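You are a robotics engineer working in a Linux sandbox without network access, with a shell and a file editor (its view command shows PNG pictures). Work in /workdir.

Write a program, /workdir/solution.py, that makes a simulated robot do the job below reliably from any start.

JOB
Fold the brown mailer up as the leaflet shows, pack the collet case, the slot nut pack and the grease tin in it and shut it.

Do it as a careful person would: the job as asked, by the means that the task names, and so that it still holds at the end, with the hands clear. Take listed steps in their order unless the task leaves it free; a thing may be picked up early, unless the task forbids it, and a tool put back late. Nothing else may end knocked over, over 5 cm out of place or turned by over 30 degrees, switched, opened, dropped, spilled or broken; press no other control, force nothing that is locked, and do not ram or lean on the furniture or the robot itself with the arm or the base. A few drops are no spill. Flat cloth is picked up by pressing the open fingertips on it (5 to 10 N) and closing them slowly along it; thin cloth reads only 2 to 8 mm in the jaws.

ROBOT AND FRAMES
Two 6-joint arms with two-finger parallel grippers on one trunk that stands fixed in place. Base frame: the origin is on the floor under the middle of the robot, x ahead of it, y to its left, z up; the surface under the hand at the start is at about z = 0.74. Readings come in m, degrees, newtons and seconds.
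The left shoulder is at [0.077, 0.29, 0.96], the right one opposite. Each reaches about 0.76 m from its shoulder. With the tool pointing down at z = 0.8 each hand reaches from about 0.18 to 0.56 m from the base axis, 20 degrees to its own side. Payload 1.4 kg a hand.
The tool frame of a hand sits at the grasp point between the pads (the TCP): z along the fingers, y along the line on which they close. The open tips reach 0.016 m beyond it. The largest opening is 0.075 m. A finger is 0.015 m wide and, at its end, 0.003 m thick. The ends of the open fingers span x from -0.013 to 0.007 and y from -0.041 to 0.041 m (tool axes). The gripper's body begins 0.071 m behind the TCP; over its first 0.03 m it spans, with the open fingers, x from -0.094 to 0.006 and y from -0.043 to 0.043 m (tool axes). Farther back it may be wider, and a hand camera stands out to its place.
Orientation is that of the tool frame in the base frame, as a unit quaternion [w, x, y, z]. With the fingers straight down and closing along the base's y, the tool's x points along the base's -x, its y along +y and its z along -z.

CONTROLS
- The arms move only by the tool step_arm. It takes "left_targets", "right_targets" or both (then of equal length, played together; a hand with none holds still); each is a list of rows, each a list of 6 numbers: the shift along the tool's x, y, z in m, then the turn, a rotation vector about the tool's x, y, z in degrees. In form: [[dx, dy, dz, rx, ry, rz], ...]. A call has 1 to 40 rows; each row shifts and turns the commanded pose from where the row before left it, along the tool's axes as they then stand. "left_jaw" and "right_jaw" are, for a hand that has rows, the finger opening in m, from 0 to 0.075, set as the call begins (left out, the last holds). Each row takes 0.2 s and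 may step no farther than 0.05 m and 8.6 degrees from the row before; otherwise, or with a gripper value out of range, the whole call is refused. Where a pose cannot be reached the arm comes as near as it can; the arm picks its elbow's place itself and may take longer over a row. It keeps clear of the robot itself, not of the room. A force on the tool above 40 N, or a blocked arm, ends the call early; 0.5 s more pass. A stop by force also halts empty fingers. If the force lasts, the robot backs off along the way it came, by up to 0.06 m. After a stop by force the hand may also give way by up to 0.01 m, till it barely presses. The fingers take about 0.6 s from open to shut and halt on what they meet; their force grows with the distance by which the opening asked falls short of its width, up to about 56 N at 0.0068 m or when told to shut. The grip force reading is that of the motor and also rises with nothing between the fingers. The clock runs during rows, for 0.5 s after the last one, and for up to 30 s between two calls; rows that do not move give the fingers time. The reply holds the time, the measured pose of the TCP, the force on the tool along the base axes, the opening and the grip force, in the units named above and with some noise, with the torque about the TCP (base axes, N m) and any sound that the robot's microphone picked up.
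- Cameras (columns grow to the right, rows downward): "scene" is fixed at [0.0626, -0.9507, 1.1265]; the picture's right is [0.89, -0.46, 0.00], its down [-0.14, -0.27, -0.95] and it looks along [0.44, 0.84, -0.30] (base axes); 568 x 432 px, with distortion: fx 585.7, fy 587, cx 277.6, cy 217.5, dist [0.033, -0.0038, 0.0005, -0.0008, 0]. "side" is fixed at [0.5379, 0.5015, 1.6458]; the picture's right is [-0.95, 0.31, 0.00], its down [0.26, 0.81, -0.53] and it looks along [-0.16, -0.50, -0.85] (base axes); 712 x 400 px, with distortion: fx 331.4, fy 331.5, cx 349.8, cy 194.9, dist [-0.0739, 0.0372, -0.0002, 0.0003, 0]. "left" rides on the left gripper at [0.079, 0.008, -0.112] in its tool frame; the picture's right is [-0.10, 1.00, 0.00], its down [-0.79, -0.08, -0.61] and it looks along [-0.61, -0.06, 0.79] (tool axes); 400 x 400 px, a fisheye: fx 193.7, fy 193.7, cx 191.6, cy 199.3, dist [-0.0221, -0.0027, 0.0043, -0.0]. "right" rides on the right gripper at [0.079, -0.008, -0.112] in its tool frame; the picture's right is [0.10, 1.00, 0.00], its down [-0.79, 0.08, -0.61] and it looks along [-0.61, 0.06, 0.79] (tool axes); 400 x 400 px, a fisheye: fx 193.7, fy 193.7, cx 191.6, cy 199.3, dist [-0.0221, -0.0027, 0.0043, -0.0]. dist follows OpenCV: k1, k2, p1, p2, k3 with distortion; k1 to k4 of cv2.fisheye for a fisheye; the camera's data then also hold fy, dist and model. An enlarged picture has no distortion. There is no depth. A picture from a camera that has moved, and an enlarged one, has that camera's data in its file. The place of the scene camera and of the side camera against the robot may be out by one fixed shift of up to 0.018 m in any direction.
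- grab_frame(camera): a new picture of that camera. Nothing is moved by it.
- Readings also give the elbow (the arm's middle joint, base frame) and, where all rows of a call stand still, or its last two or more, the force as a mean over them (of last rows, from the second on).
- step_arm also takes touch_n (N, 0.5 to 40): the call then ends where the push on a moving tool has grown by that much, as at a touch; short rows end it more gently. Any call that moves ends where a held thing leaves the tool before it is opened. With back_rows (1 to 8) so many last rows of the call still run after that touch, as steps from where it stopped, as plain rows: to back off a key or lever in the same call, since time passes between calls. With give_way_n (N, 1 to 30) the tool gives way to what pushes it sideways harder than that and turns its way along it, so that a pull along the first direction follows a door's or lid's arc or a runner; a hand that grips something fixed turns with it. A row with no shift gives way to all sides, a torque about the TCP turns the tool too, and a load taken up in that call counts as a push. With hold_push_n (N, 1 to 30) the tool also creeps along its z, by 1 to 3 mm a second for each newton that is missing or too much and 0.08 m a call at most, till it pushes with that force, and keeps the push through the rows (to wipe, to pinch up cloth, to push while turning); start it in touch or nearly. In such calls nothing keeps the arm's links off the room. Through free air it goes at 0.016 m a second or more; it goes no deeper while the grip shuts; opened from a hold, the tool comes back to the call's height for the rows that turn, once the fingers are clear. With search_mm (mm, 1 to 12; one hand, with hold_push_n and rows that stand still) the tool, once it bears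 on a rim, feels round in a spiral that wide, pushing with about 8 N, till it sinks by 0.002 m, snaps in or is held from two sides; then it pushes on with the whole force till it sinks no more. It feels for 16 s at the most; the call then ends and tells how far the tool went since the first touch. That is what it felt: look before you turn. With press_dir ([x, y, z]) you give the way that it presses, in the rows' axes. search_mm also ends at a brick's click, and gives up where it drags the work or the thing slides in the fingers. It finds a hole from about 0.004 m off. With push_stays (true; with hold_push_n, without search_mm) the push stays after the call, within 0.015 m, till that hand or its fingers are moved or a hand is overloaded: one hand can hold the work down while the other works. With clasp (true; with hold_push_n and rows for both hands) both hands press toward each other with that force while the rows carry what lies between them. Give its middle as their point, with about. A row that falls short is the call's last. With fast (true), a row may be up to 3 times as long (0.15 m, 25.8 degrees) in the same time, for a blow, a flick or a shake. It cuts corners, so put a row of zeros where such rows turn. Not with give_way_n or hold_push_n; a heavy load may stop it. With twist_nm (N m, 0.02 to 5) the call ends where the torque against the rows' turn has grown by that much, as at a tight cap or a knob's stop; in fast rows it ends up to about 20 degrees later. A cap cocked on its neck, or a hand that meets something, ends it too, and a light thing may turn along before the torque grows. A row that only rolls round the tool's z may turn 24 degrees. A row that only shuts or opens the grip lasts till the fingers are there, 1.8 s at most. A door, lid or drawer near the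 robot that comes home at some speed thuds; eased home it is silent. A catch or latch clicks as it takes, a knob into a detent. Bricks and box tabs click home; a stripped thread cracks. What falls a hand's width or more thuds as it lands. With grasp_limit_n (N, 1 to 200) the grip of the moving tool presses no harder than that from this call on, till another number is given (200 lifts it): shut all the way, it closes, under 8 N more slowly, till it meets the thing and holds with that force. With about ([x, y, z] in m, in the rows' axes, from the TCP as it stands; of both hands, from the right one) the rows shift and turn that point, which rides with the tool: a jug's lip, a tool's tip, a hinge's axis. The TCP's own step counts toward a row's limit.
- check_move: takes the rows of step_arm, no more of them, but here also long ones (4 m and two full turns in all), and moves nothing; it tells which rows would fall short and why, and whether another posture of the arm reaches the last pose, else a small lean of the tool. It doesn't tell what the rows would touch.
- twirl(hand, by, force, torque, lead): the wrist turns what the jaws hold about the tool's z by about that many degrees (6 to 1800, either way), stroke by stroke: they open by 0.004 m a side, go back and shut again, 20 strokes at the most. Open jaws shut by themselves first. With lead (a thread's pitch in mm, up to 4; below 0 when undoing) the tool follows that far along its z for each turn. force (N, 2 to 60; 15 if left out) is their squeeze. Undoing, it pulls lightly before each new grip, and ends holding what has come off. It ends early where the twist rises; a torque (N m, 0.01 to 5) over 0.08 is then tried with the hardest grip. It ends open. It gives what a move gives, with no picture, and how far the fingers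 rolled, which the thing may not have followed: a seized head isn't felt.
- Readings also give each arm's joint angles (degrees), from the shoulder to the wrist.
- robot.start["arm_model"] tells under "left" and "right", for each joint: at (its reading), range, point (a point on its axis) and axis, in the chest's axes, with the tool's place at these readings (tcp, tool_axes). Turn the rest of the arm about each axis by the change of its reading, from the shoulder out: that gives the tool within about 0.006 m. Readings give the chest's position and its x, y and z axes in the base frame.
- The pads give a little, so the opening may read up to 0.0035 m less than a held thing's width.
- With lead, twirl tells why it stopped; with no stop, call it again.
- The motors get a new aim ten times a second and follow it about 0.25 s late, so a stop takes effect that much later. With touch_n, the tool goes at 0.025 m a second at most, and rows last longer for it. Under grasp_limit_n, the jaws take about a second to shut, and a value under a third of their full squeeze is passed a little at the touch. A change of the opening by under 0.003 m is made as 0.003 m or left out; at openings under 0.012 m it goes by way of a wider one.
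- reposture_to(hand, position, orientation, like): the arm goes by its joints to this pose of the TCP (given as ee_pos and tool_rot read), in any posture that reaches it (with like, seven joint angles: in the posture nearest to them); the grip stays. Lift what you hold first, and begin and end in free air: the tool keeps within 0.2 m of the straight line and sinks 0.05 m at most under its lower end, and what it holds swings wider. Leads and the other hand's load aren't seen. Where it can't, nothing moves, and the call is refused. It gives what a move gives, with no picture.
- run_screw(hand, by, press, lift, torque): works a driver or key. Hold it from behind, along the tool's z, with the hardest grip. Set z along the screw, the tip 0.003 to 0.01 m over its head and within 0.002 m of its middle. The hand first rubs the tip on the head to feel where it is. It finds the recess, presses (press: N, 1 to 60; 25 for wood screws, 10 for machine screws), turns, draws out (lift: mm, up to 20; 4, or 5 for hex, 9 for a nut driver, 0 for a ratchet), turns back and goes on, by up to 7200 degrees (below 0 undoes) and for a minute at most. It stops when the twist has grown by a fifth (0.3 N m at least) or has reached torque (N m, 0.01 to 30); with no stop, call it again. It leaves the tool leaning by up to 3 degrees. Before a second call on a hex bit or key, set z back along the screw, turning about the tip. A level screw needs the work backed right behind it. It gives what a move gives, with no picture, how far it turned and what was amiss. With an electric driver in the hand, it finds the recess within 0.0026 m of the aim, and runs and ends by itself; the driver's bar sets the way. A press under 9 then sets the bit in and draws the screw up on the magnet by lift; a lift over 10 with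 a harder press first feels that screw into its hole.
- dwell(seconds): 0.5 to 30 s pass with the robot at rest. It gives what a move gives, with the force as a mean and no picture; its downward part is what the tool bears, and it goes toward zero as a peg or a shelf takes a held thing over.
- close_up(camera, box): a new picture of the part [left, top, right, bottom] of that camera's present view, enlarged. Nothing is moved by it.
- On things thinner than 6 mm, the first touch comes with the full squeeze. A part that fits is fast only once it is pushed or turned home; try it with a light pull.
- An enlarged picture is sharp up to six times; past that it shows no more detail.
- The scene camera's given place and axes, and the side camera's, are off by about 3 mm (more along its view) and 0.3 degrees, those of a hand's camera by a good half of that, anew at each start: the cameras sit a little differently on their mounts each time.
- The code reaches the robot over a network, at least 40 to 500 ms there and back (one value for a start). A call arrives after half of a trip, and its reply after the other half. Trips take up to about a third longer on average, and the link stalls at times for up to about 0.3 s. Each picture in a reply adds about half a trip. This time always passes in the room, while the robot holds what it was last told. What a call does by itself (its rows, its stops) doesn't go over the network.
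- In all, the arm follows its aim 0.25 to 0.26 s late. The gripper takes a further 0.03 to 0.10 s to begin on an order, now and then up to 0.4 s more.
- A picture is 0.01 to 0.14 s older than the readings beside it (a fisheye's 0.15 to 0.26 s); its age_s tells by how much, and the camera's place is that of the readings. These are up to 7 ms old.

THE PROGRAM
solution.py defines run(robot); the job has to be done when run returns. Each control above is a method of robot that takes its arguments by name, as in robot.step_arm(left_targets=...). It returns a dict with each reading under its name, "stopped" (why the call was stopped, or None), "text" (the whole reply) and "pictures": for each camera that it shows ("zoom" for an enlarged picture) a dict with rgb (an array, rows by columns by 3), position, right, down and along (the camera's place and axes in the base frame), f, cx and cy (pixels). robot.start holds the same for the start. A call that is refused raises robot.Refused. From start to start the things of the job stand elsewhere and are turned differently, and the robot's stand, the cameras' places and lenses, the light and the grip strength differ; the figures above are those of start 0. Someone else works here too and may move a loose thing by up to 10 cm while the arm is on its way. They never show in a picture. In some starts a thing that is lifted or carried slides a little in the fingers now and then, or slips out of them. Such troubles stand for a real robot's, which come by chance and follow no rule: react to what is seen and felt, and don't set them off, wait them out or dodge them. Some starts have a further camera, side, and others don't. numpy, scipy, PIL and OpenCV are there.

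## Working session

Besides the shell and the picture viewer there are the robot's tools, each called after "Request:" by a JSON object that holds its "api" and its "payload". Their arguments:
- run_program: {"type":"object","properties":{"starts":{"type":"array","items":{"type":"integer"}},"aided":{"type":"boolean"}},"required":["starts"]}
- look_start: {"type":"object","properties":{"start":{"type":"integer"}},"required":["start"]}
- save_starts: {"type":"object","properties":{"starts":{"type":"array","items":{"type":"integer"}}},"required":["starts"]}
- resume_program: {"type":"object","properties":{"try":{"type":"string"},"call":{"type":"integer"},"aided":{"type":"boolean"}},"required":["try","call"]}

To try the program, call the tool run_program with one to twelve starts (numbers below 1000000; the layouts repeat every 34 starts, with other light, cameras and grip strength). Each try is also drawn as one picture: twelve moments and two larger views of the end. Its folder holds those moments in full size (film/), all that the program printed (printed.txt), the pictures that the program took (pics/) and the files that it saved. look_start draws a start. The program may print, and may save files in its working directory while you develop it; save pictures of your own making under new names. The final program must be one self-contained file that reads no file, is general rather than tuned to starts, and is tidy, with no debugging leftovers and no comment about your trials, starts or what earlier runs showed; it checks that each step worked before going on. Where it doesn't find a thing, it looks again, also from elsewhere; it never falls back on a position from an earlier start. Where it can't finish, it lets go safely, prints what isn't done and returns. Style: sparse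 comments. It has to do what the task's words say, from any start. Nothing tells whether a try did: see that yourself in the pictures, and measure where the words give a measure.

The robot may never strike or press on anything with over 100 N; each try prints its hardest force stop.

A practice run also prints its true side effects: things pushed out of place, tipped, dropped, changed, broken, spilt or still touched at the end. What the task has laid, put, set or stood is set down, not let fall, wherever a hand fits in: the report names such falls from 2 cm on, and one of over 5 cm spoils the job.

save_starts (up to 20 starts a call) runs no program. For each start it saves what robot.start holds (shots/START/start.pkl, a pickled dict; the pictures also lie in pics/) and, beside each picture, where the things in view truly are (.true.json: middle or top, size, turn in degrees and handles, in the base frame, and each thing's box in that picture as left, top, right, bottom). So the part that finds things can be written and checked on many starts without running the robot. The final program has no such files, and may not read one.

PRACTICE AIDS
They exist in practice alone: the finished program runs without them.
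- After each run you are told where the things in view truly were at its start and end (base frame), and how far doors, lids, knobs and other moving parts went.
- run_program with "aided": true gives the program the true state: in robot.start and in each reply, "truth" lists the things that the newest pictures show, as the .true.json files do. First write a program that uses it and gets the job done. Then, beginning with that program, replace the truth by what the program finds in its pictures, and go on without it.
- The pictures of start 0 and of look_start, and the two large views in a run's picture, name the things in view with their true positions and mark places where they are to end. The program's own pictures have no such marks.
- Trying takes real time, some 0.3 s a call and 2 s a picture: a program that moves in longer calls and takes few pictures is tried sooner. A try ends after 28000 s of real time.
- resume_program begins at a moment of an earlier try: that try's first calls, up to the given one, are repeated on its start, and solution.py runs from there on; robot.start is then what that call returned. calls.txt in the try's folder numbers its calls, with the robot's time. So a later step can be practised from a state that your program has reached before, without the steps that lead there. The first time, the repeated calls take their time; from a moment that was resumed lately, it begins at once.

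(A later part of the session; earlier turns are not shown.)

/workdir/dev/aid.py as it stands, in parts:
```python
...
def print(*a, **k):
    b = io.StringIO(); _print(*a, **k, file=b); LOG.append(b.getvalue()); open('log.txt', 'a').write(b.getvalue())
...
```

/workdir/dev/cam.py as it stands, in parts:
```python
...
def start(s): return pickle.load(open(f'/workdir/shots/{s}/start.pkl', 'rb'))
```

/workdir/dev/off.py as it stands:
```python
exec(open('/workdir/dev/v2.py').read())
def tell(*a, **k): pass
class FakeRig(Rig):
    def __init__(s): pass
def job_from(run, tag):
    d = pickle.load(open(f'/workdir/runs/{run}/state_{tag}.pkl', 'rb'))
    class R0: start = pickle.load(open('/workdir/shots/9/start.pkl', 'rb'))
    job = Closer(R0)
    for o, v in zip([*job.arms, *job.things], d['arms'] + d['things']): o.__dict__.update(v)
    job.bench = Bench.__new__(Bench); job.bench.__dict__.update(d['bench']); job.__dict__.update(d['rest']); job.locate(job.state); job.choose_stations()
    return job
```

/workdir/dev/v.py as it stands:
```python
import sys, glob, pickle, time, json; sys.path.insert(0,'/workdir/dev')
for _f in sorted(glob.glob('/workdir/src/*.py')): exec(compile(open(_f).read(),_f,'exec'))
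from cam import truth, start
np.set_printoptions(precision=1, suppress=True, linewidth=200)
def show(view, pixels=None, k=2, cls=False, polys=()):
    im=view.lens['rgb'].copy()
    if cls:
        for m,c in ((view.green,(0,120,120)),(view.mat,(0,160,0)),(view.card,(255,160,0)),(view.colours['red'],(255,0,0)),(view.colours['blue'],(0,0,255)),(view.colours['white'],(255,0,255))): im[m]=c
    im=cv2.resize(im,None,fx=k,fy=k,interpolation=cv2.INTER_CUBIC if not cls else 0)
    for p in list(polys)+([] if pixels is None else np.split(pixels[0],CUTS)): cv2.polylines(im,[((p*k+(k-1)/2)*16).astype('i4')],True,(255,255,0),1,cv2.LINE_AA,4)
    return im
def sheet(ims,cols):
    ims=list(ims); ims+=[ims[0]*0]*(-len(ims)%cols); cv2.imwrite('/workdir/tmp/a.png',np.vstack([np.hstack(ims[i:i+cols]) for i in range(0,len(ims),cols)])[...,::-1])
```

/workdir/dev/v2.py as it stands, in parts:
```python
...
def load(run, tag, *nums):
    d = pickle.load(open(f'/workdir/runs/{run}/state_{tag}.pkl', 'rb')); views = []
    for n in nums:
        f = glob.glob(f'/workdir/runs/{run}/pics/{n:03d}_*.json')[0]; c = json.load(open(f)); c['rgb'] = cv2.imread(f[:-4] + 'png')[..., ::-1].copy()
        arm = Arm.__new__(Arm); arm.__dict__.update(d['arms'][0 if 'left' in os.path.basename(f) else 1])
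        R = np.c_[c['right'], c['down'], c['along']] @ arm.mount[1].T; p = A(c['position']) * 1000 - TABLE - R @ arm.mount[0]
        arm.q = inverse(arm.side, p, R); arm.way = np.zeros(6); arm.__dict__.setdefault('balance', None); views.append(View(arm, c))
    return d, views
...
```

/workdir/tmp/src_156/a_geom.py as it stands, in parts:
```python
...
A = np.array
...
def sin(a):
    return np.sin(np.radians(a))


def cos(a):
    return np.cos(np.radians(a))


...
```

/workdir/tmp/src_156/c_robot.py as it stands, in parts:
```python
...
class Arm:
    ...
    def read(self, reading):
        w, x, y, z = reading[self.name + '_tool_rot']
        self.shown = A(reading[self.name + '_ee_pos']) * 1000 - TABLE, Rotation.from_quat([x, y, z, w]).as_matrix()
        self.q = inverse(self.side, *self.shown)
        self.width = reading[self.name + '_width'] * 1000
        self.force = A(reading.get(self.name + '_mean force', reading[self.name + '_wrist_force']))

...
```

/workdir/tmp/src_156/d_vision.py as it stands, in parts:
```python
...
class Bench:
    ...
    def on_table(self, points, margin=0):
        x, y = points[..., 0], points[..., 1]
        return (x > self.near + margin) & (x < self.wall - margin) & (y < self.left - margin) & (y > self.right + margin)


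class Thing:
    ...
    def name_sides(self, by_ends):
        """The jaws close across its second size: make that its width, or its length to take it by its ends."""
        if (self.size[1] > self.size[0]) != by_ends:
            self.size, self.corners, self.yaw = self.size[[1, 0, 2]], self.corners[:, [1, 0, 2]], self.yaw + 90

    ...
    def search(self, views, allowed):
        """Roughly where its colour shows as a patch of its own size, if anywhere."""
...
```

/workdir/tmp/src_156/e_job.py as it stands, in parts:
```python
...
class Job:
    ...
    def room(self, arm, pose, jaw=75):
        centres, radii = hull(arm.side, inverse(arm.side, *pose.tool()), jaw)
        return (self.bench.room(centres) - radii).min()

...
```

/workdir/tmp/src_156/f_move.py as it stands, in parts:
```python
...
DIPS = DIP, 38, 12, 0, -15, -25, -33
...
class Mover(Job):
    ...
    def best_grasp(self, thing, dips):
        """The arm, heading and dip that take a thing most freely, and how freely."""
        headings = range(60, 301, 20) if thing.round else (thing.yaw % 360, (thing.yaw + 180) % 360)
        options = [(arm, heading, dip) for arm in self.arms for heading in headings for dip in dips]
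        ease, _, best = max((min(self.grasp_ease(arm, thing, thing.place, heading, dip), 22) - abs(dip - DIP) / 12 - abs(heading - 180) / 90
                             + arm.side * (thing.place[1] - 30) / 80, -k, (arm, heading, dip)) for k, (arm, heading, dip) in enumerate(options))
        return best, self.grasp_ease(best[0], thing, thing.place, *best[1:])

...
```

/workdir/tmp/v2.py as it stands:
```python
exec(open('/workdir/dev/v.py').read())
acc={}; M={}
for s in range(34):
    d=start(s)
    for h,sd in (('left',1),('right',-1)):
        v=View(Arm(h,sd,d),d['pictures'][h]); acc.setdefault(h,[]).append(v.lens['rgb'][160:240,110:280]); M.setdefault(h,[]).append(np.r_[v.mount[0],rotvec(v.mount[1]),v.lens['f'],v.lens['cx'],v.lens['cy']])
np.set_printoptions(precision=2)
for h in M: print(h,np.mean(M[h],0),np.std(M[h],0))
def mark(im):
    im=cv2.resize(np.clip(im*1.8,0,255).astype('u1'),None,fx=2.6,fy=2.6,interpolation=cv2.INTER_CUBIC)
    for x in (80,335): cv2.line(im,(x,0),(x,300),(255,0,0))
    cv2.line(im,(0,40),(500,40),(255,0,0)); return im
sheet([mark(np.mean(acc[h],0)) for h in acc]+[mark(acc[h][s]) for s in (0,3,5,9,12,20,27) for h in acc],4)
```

View /workdir/runs/156_start286/film.png

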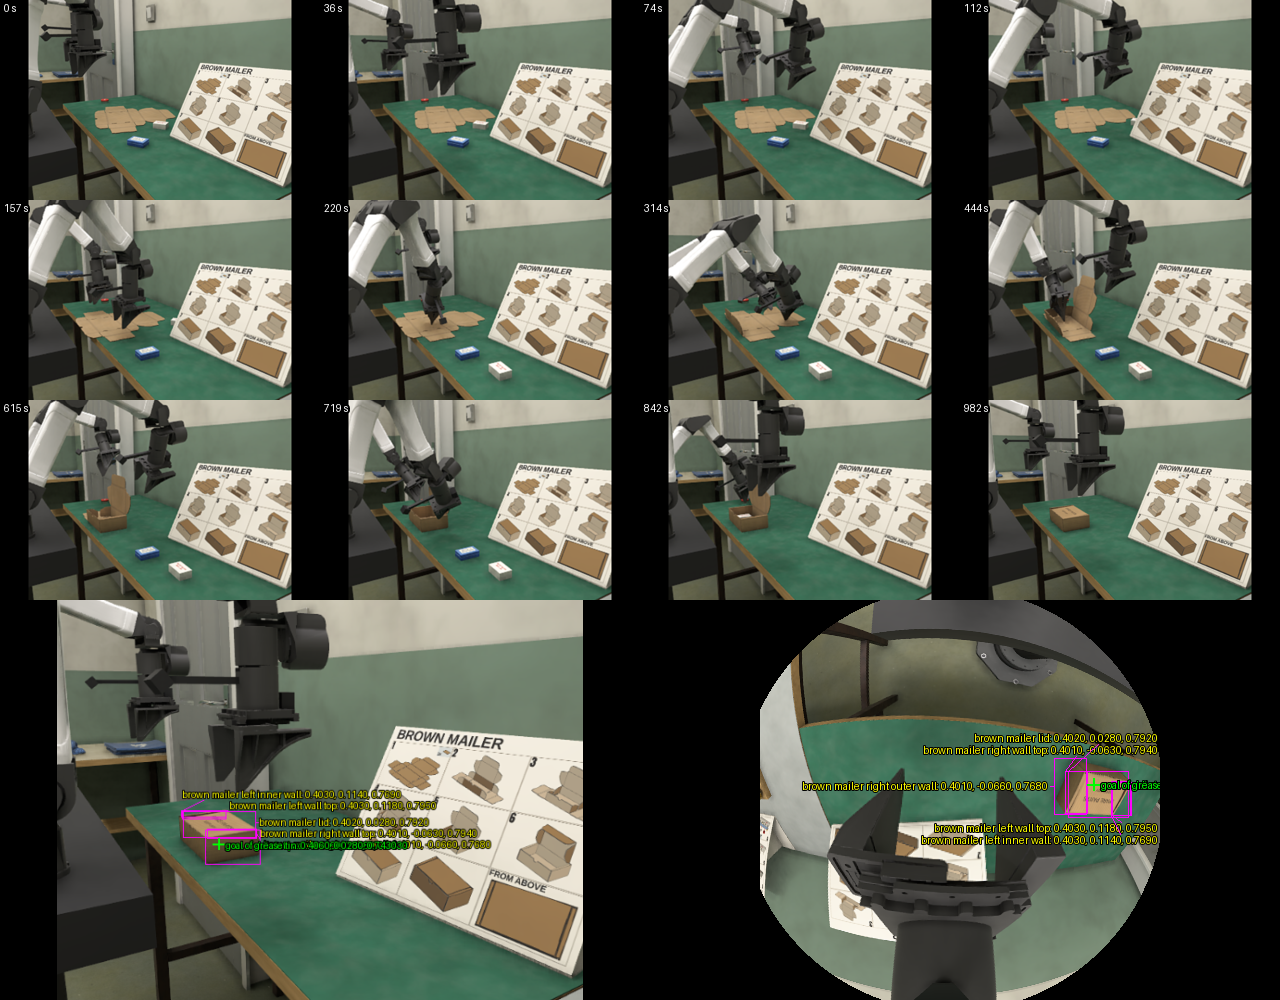

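```bash
cd /workdir && cat dev/v2.py | head -20; cat > tmp/cover.py <<'EOF'
exec(open('/workdir/dev/off.py').read())
import glob, json, sys
from multiprocessing import Pool
lay = {}
for f in sorted(glob.glob('/workdir/runs/1[3-9]*_start*/state_s.pkl')):
    lay[int(re.search(r'start(\d+)', f)[1]) % 34] = f.split('/')[3]
def places(k):
    for d in glob.glob('/workdir/shots/*'):
        if int(d.split('/')[-1]) % 34 == k:
            got = {}
            for f in glob.glob(d + '/**/*.true.json', recursive=True):
                j = json.load(open(f))
                for t in (j['things'] if isinstance(j, dict) else j): got[t['name']] = t
            if all(n in got for n in ('collet case', 'slot nut pack', 'grease tin')): return got
def one(k):
    job = job_from(lay[k], 's'); got = places(k); rng = np.random.default_rng(k); bad = []; n = 0
    for t in job.things: t.place, t.yaw = A([*got[t.name]['centre'][:2], 0]) * 1000, got[t.name]['yaw']
    for t in job.things:
        p0, y0 = t.place, t.yaw
        for i in range(12):
            a = rng.uniform(0, 360); p = p0 + rng.uniform(50, 100) * A([cos(a), sin(a), 0])
            if not job.bench.on_table(p, t.radius) or job.bench.room(p) < t.radius + 5 or min(np.linalg.norm(p - o.place) - o.radius for o in job.things if o is not t) < t.radius: continue
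            t.place, t.yaw = p, y0 + rng.uniform(-20, 20); n += 1; e = []
            for by in (False, True):
                t.name_sides(by); e.append(job.best_grasp(t, DIPS)[1])
                if e[-1] > 3: break
            t.name_sides(False)
            if max(e) < 3: bad.append((t.name[:4], p[:2].round().astype(int).tolist(), round(max(e)), round(job.bench.room(p))))
        t.place, t.yaw = p0, y0
    return k, n, bad, round(job.bench.wall)
print(sorted(lay))
with Pool(8) as P: res = P.map(one, sorted(lay))
for r in res:
    if r[2]: print(*r)
print(sum(r[1] for r in res), sum(len(r[2]) for r in res))
EOF
nproc; time python3 tmp/cover.py 2>&1 | cut -c1-330
```

```text
exec(open('/workdir/dev/v.py').read())
import os
def load(run, tag, *nums):
    d = pickle.load(open(f'/workdir/runs/{run}/state_{tag}.pkl', 'rb')); views = []
    for n in nums:
        f = glob.glob(f'/workdir/runs/{run}/pics/{n:03d}_*.json')[0]; c = json.load(open(f)); c['rgb'] = cv2.imread(f[:-4] + 'png')[..., ::-1].copy()
        arm = Arm.__new__(Arm); arm.__dict__.update(d['arms'][0 if 'left' in os.path.basename(f) else 1])
        R = np.c_[c['right'], c['down'], c['along']] @ arm.mount[1].T; p = A(c['position']) * 1000 - TABLE - R @ arm.mount[0]
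        arm.q = inverse(arm.side, p, R); arm.way = np.zeros(6); arm.__dict__.setdefault('balance', None); views.append(View(arm, c))
    return d, views
def last(run, k=4):
    return sorted({int(os.path.basename(f)[:3]) for f in glob.glob(f'/workdir/runs/{run}/pics/*.json')})[-k:]
2
[0, 1, 2, 3, 4, 5, 6, 7, 8, 9, 10, 11, 12, 13, 14, 15, 16, 17, 18, 22, 23, 25, 28, 31]
1 22 [('slot', [200, -354], -2, 144), ('slot', [205, -335], 3, 141)] 635
5 28 [('coll', [550, -100], -4, 53), ('coll', [553, -108], -1, 45), ('coll', [546, -100], -4, 52)] 685
13 27 [('slot', [649, -86], -25, 41), ('slot', [632, -129], -1, 49)] 690
637 7
real	0m9.594s
user	0m17.612s
sys	0m0.324s
```

```bash
cd /workdir && sed -n '1,/saved a/p' runs/156_start287/log.txt | cut -c1-170; sed -n '1,/saved a/p' runs/156_start310/log.txt | cut -c1-170; grep -B3 -A3 "\[343\] near" runs/156_start310/log.txt | cut -c1-170
```

```text
[58] good [1, 1, 1, 1, 1, 1, 1, 1, 1, 1, 1, 1, 1, 1, 1, 1, 1, 1, 1, 1] | 421,-93 y22.8 t0 
[58] seen [ 405.5 -101.9   21. ] err [-15.5  -8.9  -1.9] 
stations [385.  35. -90.] [386.   30.5 -90. ] [392.   33.6 -90. ]
== saved s at call 58 t=68
[66] span -71 z 9.5 -2.4 | 414,-77 y18.4 t0 
bringing the mailer into place: a finger slips off the edge
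[84] seen [399.6 -85.3  16.5] err [-14.4  -9.3  -1.8] 
[92] span -73 z 9.6 -2.5 | 402,-55 y19.2 t0 
bringing the mailer into place: a finger slips off the edge
[110] seen [387.8 -63.1  17.6] err [-13.2  -9.1  -1.8] 
[115] grease [326. 252.] err [-6. -7.] 0
[134] grease [277. 348.] err [-2. -5.] 0
[138] seen [387.9 -63.2  17.6] err [-13.1  -9.2  -1.9] 
[146] span -10 z -0.5 -2.5 | 397,-58 y22.6 t0 
[148] span -13 z -0.4 -2.0 | 395,-59 y17.5 t0 
bringing the mailer into place: the left arm cannot reach
[186] seen [342.5 -22.5 -55.6] err [-11.5  -7.5  -2.1] 
[194] span -9 z -1.0 -1.9 | 357,-19 y-54.3 t0 
[196] span -12 z -0.6 -2.0 | 361,-8 y-59.9 t0 
[208] drag [[-140, 76], [140, 76]] [3, 3] [342.5 -22.5 -55.6] -> [385.  35. -90.] | 397,41 y-87.0 t0 beL=1
[212] seen [387.   32.5 -88.7] err [-10.   -8.5  -1.7] 
== saved a at call 212 t=210
[61] good [1, 1, 1, 1, 1, 1, 1, 1, 1, 1, 1, 1, 1, 1, 1, 1, 1, 1, 1, 1, 1] | 405,30 y28.0 t0 
[61] seen [392.   34.7  28.8] err [-13.    4.7   0.8] 
stations [376.  35. -90.] [374.  103.6 -90. ] [392.   47.3 -90. ]
== saved s at call 61 t=75
[69] span -6 z -0.8 -1.4 | 401,35 y28.5 t0 
[71] span -9 z 0.2 -0.6 | 402,25 y23.6 t0 
[87] drag [[40, 257], [50, -107]] [26, 14] [392.   34.7  28.8] -> [374.5  15.6 -24. ] | 383,9 y-21.3 t0 
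[91] seen [371.7  13.5 -20.5] err [-11.3   4.5   0.8] 
[96] collet [ 363.5 -221. ] err [-9.5  5. ] 1
[119] collet [ 256.  -347.5] err [-8.   3.5] 0
[123] seen [371.7  13.5 -20.5] err [-11.3   4.5   0.8] 
[131] span -30 z 0.7 -1.3 | 376,5 y-17.5 t0 
[133] span -61 z 5.9 -0.8 | 368,16 y-19.4 t0 
bringing the mailer into place: a finger slips off the edge
[151] seen [355.5  22.7 -18.6] err [-11.5   4.7   0.6] 
[159] span -5 z -0.8 -1.3 | 365,23 y-19.2 t0 
[161] span -14 z 0.4 -0.9 | 351,18 y-18.0 t0 
bringing the mailer into place: the left hand is not where it was sent
[183] seen [321.2  20.4 -22.1] err [-11.8   3.4   0.4] 
[191] span -5 z -1.3 -1.1 | 334,20 y-22.7 t0 
[193] span -52 z 1.3 5.6 | 322,26 y-15.7 t0 
bringing the mailer into place: a finger slips off the edge
[211] seen [310.6  30.3 -15.1] err [-11.4   4.3   0.6] 
[219] span -6 z -1.7 -1.2 | 322,28 y-15.0 t0 
[221] span -6 z -0.2 -1.1 | 323,23 y-19.5 t0 
[229] drag [[40, 257], [50, -107]] [26, 3] [310.6  30.3 -15.1] -> [326.3  26.4 -40.1] | 333,23 y-38.5 t0 
[233] seen [321.7  26.6 -37.8] err [-11.3   3.6   0.7] 
[241] span -7 z -0.5 -1.6 | 336,20 y-38.9 t0 
[243] span -11 z -0.3 -1.0 | 336,23 y-47.0 t0 
[261] drag [[-140, 76], [204, 0]] [14, 14] [321.7  26.6 -37.8] -> [376.  35. -90.] | 382,15 y-92.7 t0 
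[265] seen [370.4  19.6 -91.9] err [-11.6   4.6   0.7] 
[273] span -8 z -2.0 -1.3 | 383,20 y-93.0 t0 
[277] drag [[-204, 0], [204, 0]] [3, 3] [370.4  19.6 -91.9] -> [376.  35. -90.] | 386,30 y-91.2 t0 
[281] seen [374.3  34.3 -90.4] err [-11.7   4.3   0.8] 
== saved a at call 281 t=301
[334] seen [374.3  34.5 -90.3] err [-10.7   4.5   0.7] 
== saved f at call 334 t=385
[342] hold -45 162 12 at [-49 158  -2] F [  0   0 -14] w0.0 | 385,30 y-90.7 t0 wingR=1
  [343] near left sphere 13 -18
  [345] near left sphere 13 -16
  [347] near left sphere 13 -15
  [349] near left sphere 13 -14
```

```bash
cd /workdir; ls runs | tail -3; wc -l src/*.py; cat dev/strip.py; cat dev/b.sh
```

```text
156_start290
156_start310
157_start282
   153 src/a_geom.py
    49 src/b_model.py
   255 src/c_robot.py
   335 src/d_vision.py
   210 src/e_job.py
   336 src/f_move.py
   442 src/g_fold.py
    63 src/h_pack.py
   132 src/i_close.py
    18 src/j_main.py
  1993 total
import glob, re
s = ''.join(open(f).read() for f in sorted(glob.glob('/workdir/src/*.py')))
s = ''.join(l for l in s.splitlines(True) if not re.match(r'\s*tell\(', l))
assert 'tell(' not in s
open('/workdir/solution.py', 'w').write(s); compile(s, 'solution.py', 'exec'); print('final', s.count('\n'), 'lines')
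#!/bin/bash
cd /workdir; cat src/*.py dev/aid.py "$@" > solution.py; python3 -m py_compile solution.py && echo ok
```

```bash
cd /workdir; cat src/e_job.py src/j_main.py
```

```text
# ---------------------------------------------------------------- the job: where things are, and looking at them
# Poses near the mailer are written for the left hand in the mailer's frame and mirrored for the right.
CORNER = A([6, 0, 16.])
ALONG = A([1, 0, 0.])
MIDDLE = A([0, 45, 0.])
END = {LEFT: 'L', RIGHT: 'R'}
SIGHTS = ((180, 30, -90, 380), (-90, 25, -90, 360), (225, 45, 300, 340), (170, 55, 250, 330), (180, 50, 180, 330),
          (150, 40, 170, 330), (200, 12, 200, 290), (-90, 35, 180, 340), (-20, 20, -90, 280), (200, 25, 320, 300))


def flat(x, y, yaw):
    return np.r_[x, y, yaw, np.zeros(len(CREASES))]


class Job:
    def __init__(self, robot):
        self.rig = Rig(robot)
        self.arms = self.left, self.right = self.rig.arms
        self.views = [View(arm, robot.start['pictures'][arm.name]) for arm in self.arms]
        self.things = [Thing('collet case', 'blue', (64, 42, 20), (49, -3), -10), Thing('slot nut pack', 'white', (56, 38, 22), (-51, -5), 10),
                       Thing('grease tin', 'red', (44, 44, 19), (-2, -12), 0)]
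        self.bench, self.stations, self.slips, self.locked = None, (), [], set()
        self.locate(flat(380, 0, -90))

    def locate(self, state):
        self.state, self.centre, self.axes = np.r_[state[:2], wrap(state[2]), state[3:]], A([*state[:2], 0]), Rz(state[2])
        self.angles = dict(zip(CREASES, state[3:]))
        points = rims(state)[0]
        self.raised = points[points[:, 2] > 10]

    def other(self, arm):
        return self.right if arm is self.left else self.left

    def at(self, arm, place, R, at=TIP, push=NO_FORCE):
        axes, hand = self.axes * [arm.side, 1, 1], A([1, arm.side, 1])
        return Pose(self.centre + axes @ place, axes @ R * hand, at * hand, axes @ push)

    def local(self, arm, at=TIP):
        return (arm.point(at * A([1, arm.side, 1])) - self.centre) @ self.axes * [arm.side, 1, 1]

    def on_panel(self, arm, name, angles, place, R, at=TIP, push=NO_FORCE, upright=False):
        """A pose given in the flat frame of a panel; an upright hand does not turn with the panel."""
        turn, shift = panel_frames(angles)[name]
        return self.at(arm, turn @ place + shift, R if upright else turn @ R, at, turn @ push)

    def shift(self, arm, *steps, **options):
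        """Let off any push, then move the hand on by these steps without turning it."""
        p, R = arm.pose(arm.goal)
        places = p + R @ TIP + np.cumsum([(0, 0, 0), *steps], 0) * [arm.side, 1, 1] @ self.axes.T
        if arm.push.any():
            with suppress(Trouble):
                self.rig.move(arm, Pose(places[0], R), rest=0)
        self.rig.move(arm, *(Pose(place, R) for place in places[1:]), **options)

    def both(self, pose, *stages, **options):
        self.rig.lines({arm: [pose(arm, *stage) for stage in stages] for arm in self.arms}, **options)

    def gaps(self, arm, q, jaw=75, floor=-20, things=()):
        """Least distances of the hand from the room, the robot's mounting plate, the floor, raised panels and things."""
        centres, radii = hull(arm.side, q, jaw)
        x, _, z = centres.T
        # The robot keeps its gripper's body well off the plate; its wrist may pass over it.
        plate = np.hypot(np.maximum(x - 150, 0), np.maximum(abs(z - 130) - 35, 0)) + np.r_[11 * [0], -44, 4 * [999]]
        points = np.vstack([self.raised, *(thing.points() for thing in things), UP * 9999])
        loose = np.linalg.norm(centres[:, None] - points, axis=2).min(1)
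        return (A([self.bench.room(centres), plate, z - floor, loose]) - radii).min(1)

    def ease(self, arm, pose, **more):
        """How freely the arm takes a pose: its room in mm, or twice its leeway in degrees if that is less."""
        q = inverse(arm.side, *pose.tool())
        q = q - arm.fix[:6]
        return 2 * leeway(q) if leeway(q) < 0 else min(2 * leeway(q), *self.gaps(arm, q + arm.fix[:6], **more))

    def room(self, arm, pose, jaw=75):
        centres, radii = hull(arm.side, inverse(arm.side, *pose.tool()), jaw)
        return (self.bench.room(centres) - radii).min()

    def rest(self, arm):
        return Pose((300, 330 * arm.side, 205), lean(180, 0, 180))

    def travel(self, goals, jaws=None, rest=1):
        """Swing through free air, by way of higher or nearer poses where the direct way is not free."""
        def lack(arm, *poses):
            joints = [arm.goal + arm.fix[:6], *(inverse(arm.side, *pose.tool()) for pose in poses)]
            gaps = A([self.gaps(arm, q, floor=25) for a, b in zip(joints, joints[1:]) for q in np.linspace(a, b, 11)])
            return max(0, *np.minimum(gaps[[0, -1]].min(0) - 3, 20) - gaps.min(0), *(-leeway(q) - 4 for q in joints[1:-1]))

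        for arm, goal in goals.items():
            p, R = arm.pose(arm.goal)
            up, back = (Pose(p + step, R, np.zeros(3)) for step in (UP * 50, UP * 50 - ALONG * 70))
            over, short = (Pose(goal.place + step, goal.R, goal.at) for step in (UP * 50, UP * 50 - ALONG * 70))
            ways = sorted((first + middle + last for middle in ((), (self.rest(arm),)) for last in ((), (over,), (short,))
                           for first in ((), (up,), (back,))), key=len)
            way = next((way for way in ways if not lack(arm, *way, goal)), None)
            for pose in min(ways, key=lambda way: lack(arm, *way, goal)) if way is None else way:
                self.rig.swing({arm: pose})
        self.rig.swing(goals, jaws, rest)

    def withdraw(self):
        self.travel({arm: self.rest(arm) for arm in self.arms}, {arm: 75 for arm in self.arms})

    def look(self, arm):
        return View(arm, self.rig.call('grab_frame', camera=arm.name)['pictures'][arm.name])

    def sight(self, arm, target, toward, tilt, camera, distance):
        """A pose from which the hand's camera sees the target above its fingers."""
        R = Rz(-90) * [arm.side, 1, 1] @ lean(toward, tilt, camera) * [1, arm.side, 1]
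        return Pose(target, R, arm.mount[0] + A([-.39, 0, .92]) * distance)

    def tour(self, arm):
        """Views of the flat mailer from as many postures of one arm as the room allows."""
        target, views = np.clip(self.centre + self.axes @ MIDDLE, (330, -50, 0), (430, 120, 0)), []
        for sight in SIGHTS:
            poses = (self.sight(arm, target + step, *sight) for step in ((0, 0, 0), (-40, 0, 0), (40, 0, 0), (0, 60, 0), (-40, 60, 0), (-80, 30, 0)))
            pose = next((pose for pose in poses if self.ease(arm, pose, floor=40) > 18 and self.room(arm, pose) > 50), None)
            if pose:
                with suppress(Trouble):
                    self.travel({arm: pose}, rest=2)
                    arm.learn_lag()
                    views.append(self.look(arm))
        self.travel({arm: self.rest(arm)})
        return views

    def look_from_both_sides(self, nearer=0):
        middle, poses = np.clip(self.centre + self.axes @ MIDDLE, (370, -60, 0), (450, 140, 0)), {}
        for arm in self.arms:
            R = askew(90 * arm.side, 30, 180, 8)
            choice = [Pose(middle + (x - nearer, arm.side * 205, 190), R) for x in (25, 0, -25, -50, -75, -100)]
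            poses[arm] = max(choice, key=lambda pose: min(self.ease(arm, pose), 20))
        self.travel(poses, {arm: 75 for arm in poses}, rest=2)
        return [self.look(arm) for arm in poses]

    def survey(self):
        """Find the bench and the mailer, and calibrate both arms on the flat mailer."""
        self.bench = Bench(self.views)
        for tries_left in (2, 1, 0):
            self.locate(find_flat_mailer(self.views))
            self.withdraw()
            self.views += self.tour(self.left) + self.tour(self.right) + self.look_from_both_sides()
            state = self.state.copy()
            good = calibrate(self.views, state)
            tell(self, f'good {[int(view in good) for view in self.views]}')
            # The last look of the left hand agrees only if the mailer has lain still all along.
            if min(sum(view.arm is arm for view in good) for arm in self.arms) > 3 and (self.views[-2] in good or not tries_left):
                self.locate(state)
                self.bench = Bench(self.views)
                return
            for arm in self.arms:
                arm.fix = np.zeros(18)
            self.views = self.look_from_both_sides(40)
        raise Trouble('the flat mailer is not seen well enough to calibrate the arms')

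    def inspect(self, changed=None):
        """Look from both sides and fit the mailer; `changed` gives the expected angle and its spread for creases just worked."""
        before, guess, spread = self.state, self.state.copy(), np.r_[8, 8, 4, np.full(len(CREASES), 2.)]
        for name, (angle, doubt) in (changed or {}).items():
            guess[3 + CREASES.index(name)], spread[3 + CREASES.index(name)] = angle, doubt
        self.locate(guess)
        for nearer in (0, 50, 25):
            try:
                self.views = self.look_from_both_sides(nearer)
            except Trouble as trouble:
                print(f'looking at the mailer: {trouble}')
                self.back_off()
                continue
            for start, doubt in self.hunches(guess, spread):
                state, wrong = fit_mailer(self.views, start, doubt, np.r_[start[:3], before[3:]])
                tell(self, f'fit {wrong:.3f}') if wrong > .008 else 0
                if wrong < .015:
                    return self.locate(state)
        self.locate(before)
        raise Trouble('the mailer does not look as it should')

    def hunches(self, guess, spread):
        """Where to start fitting the mailer, and how freely: as expected first, then ever farther afield."""
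        yield guess, spread
        if abs(guess[3:]).max() < 30:
            yield np.r_[find_flat_mailer(self.views)[:3], guess[3:]], np.maximum(spread, 4)
        yield guess, np.r_[48, 48, 24, spread[3:]]
        yield guess, np.r_[24, 24, 12, np.where(spread[3:] > 0, np.maximum(2 * spread[3:], 12), 0)]

    def back_off(self):
        """Let go and draw both hands out of the work."""
        for arm in sorted(self.arms, key=lambda arm: np.linalg.norm(arm.push)):
            arm.goal, arm.push = arm.q, NO_FORCE
            if arm.point()[2] < 170 or self.gaps(arm, arm.q).min() < 10:
                with suppress(Trouble):
                    self.rig.send({arm: [arm.row(arm.q)] * 4}, {arm: arm.width + 16})
                place, R = arm.point(), arm.pose()[1]
                back, out = -45 * R[:, 2], A([0, 50 * arm.side, 0])
                ways = [[Pose(place + step, R), Pose(place + step + UP * 60, R)] for step in (back, back / 2 + UP * 20, out + UP * 20, out + 30 * ALONG)]
                with suppress(Trouble):
                    self.rig.move(arm, *max(ways, key=lambda way: min(self.ease(arm, way[1]), self.ease(arm, way[0]) + 20, 15)), speed=60)
            arm.adrift = True

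    def attempt(self, what, step, expected, done, tries=3, needed=True):
        """Do a step and look at the mailer, again if need be, until the step's result shows."""
        for _ in range(tries):
            if done():
                return
            try:
                step()
            except Trouble as trouble:
                print(f'{what}: {trouble}')
                self.back_off()
            self.inspect(expected)
        if needed and not done():
            raise Trouble(f'{what} failed')


def run(robot):
    job = Closer(robot)
    steps = {'finding the mailer': job.survey, 'bringing it into place': job.arrange, 'raising the front wall': job.fold_front,
             'raising the back wall': job.fold_back, 'folding the ears in': job.fold_ears, 'rolling the side walls in': job.fold_sides,
             'packing the things': job.pack, 'shutting the lid': job.shut}
    try:
        for what, step in list(steps.items()):
            step()
            del steps[what]
        print('The mailer is folded, packed and shut.')
    except Trouble as trouble:
        print(f'Stopped: {trouble}. Not done: {", ".join(steps)}.')
    if job.bench:
        with suppress(Trouble):
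            job.back_off()
            job.withdraw()
```

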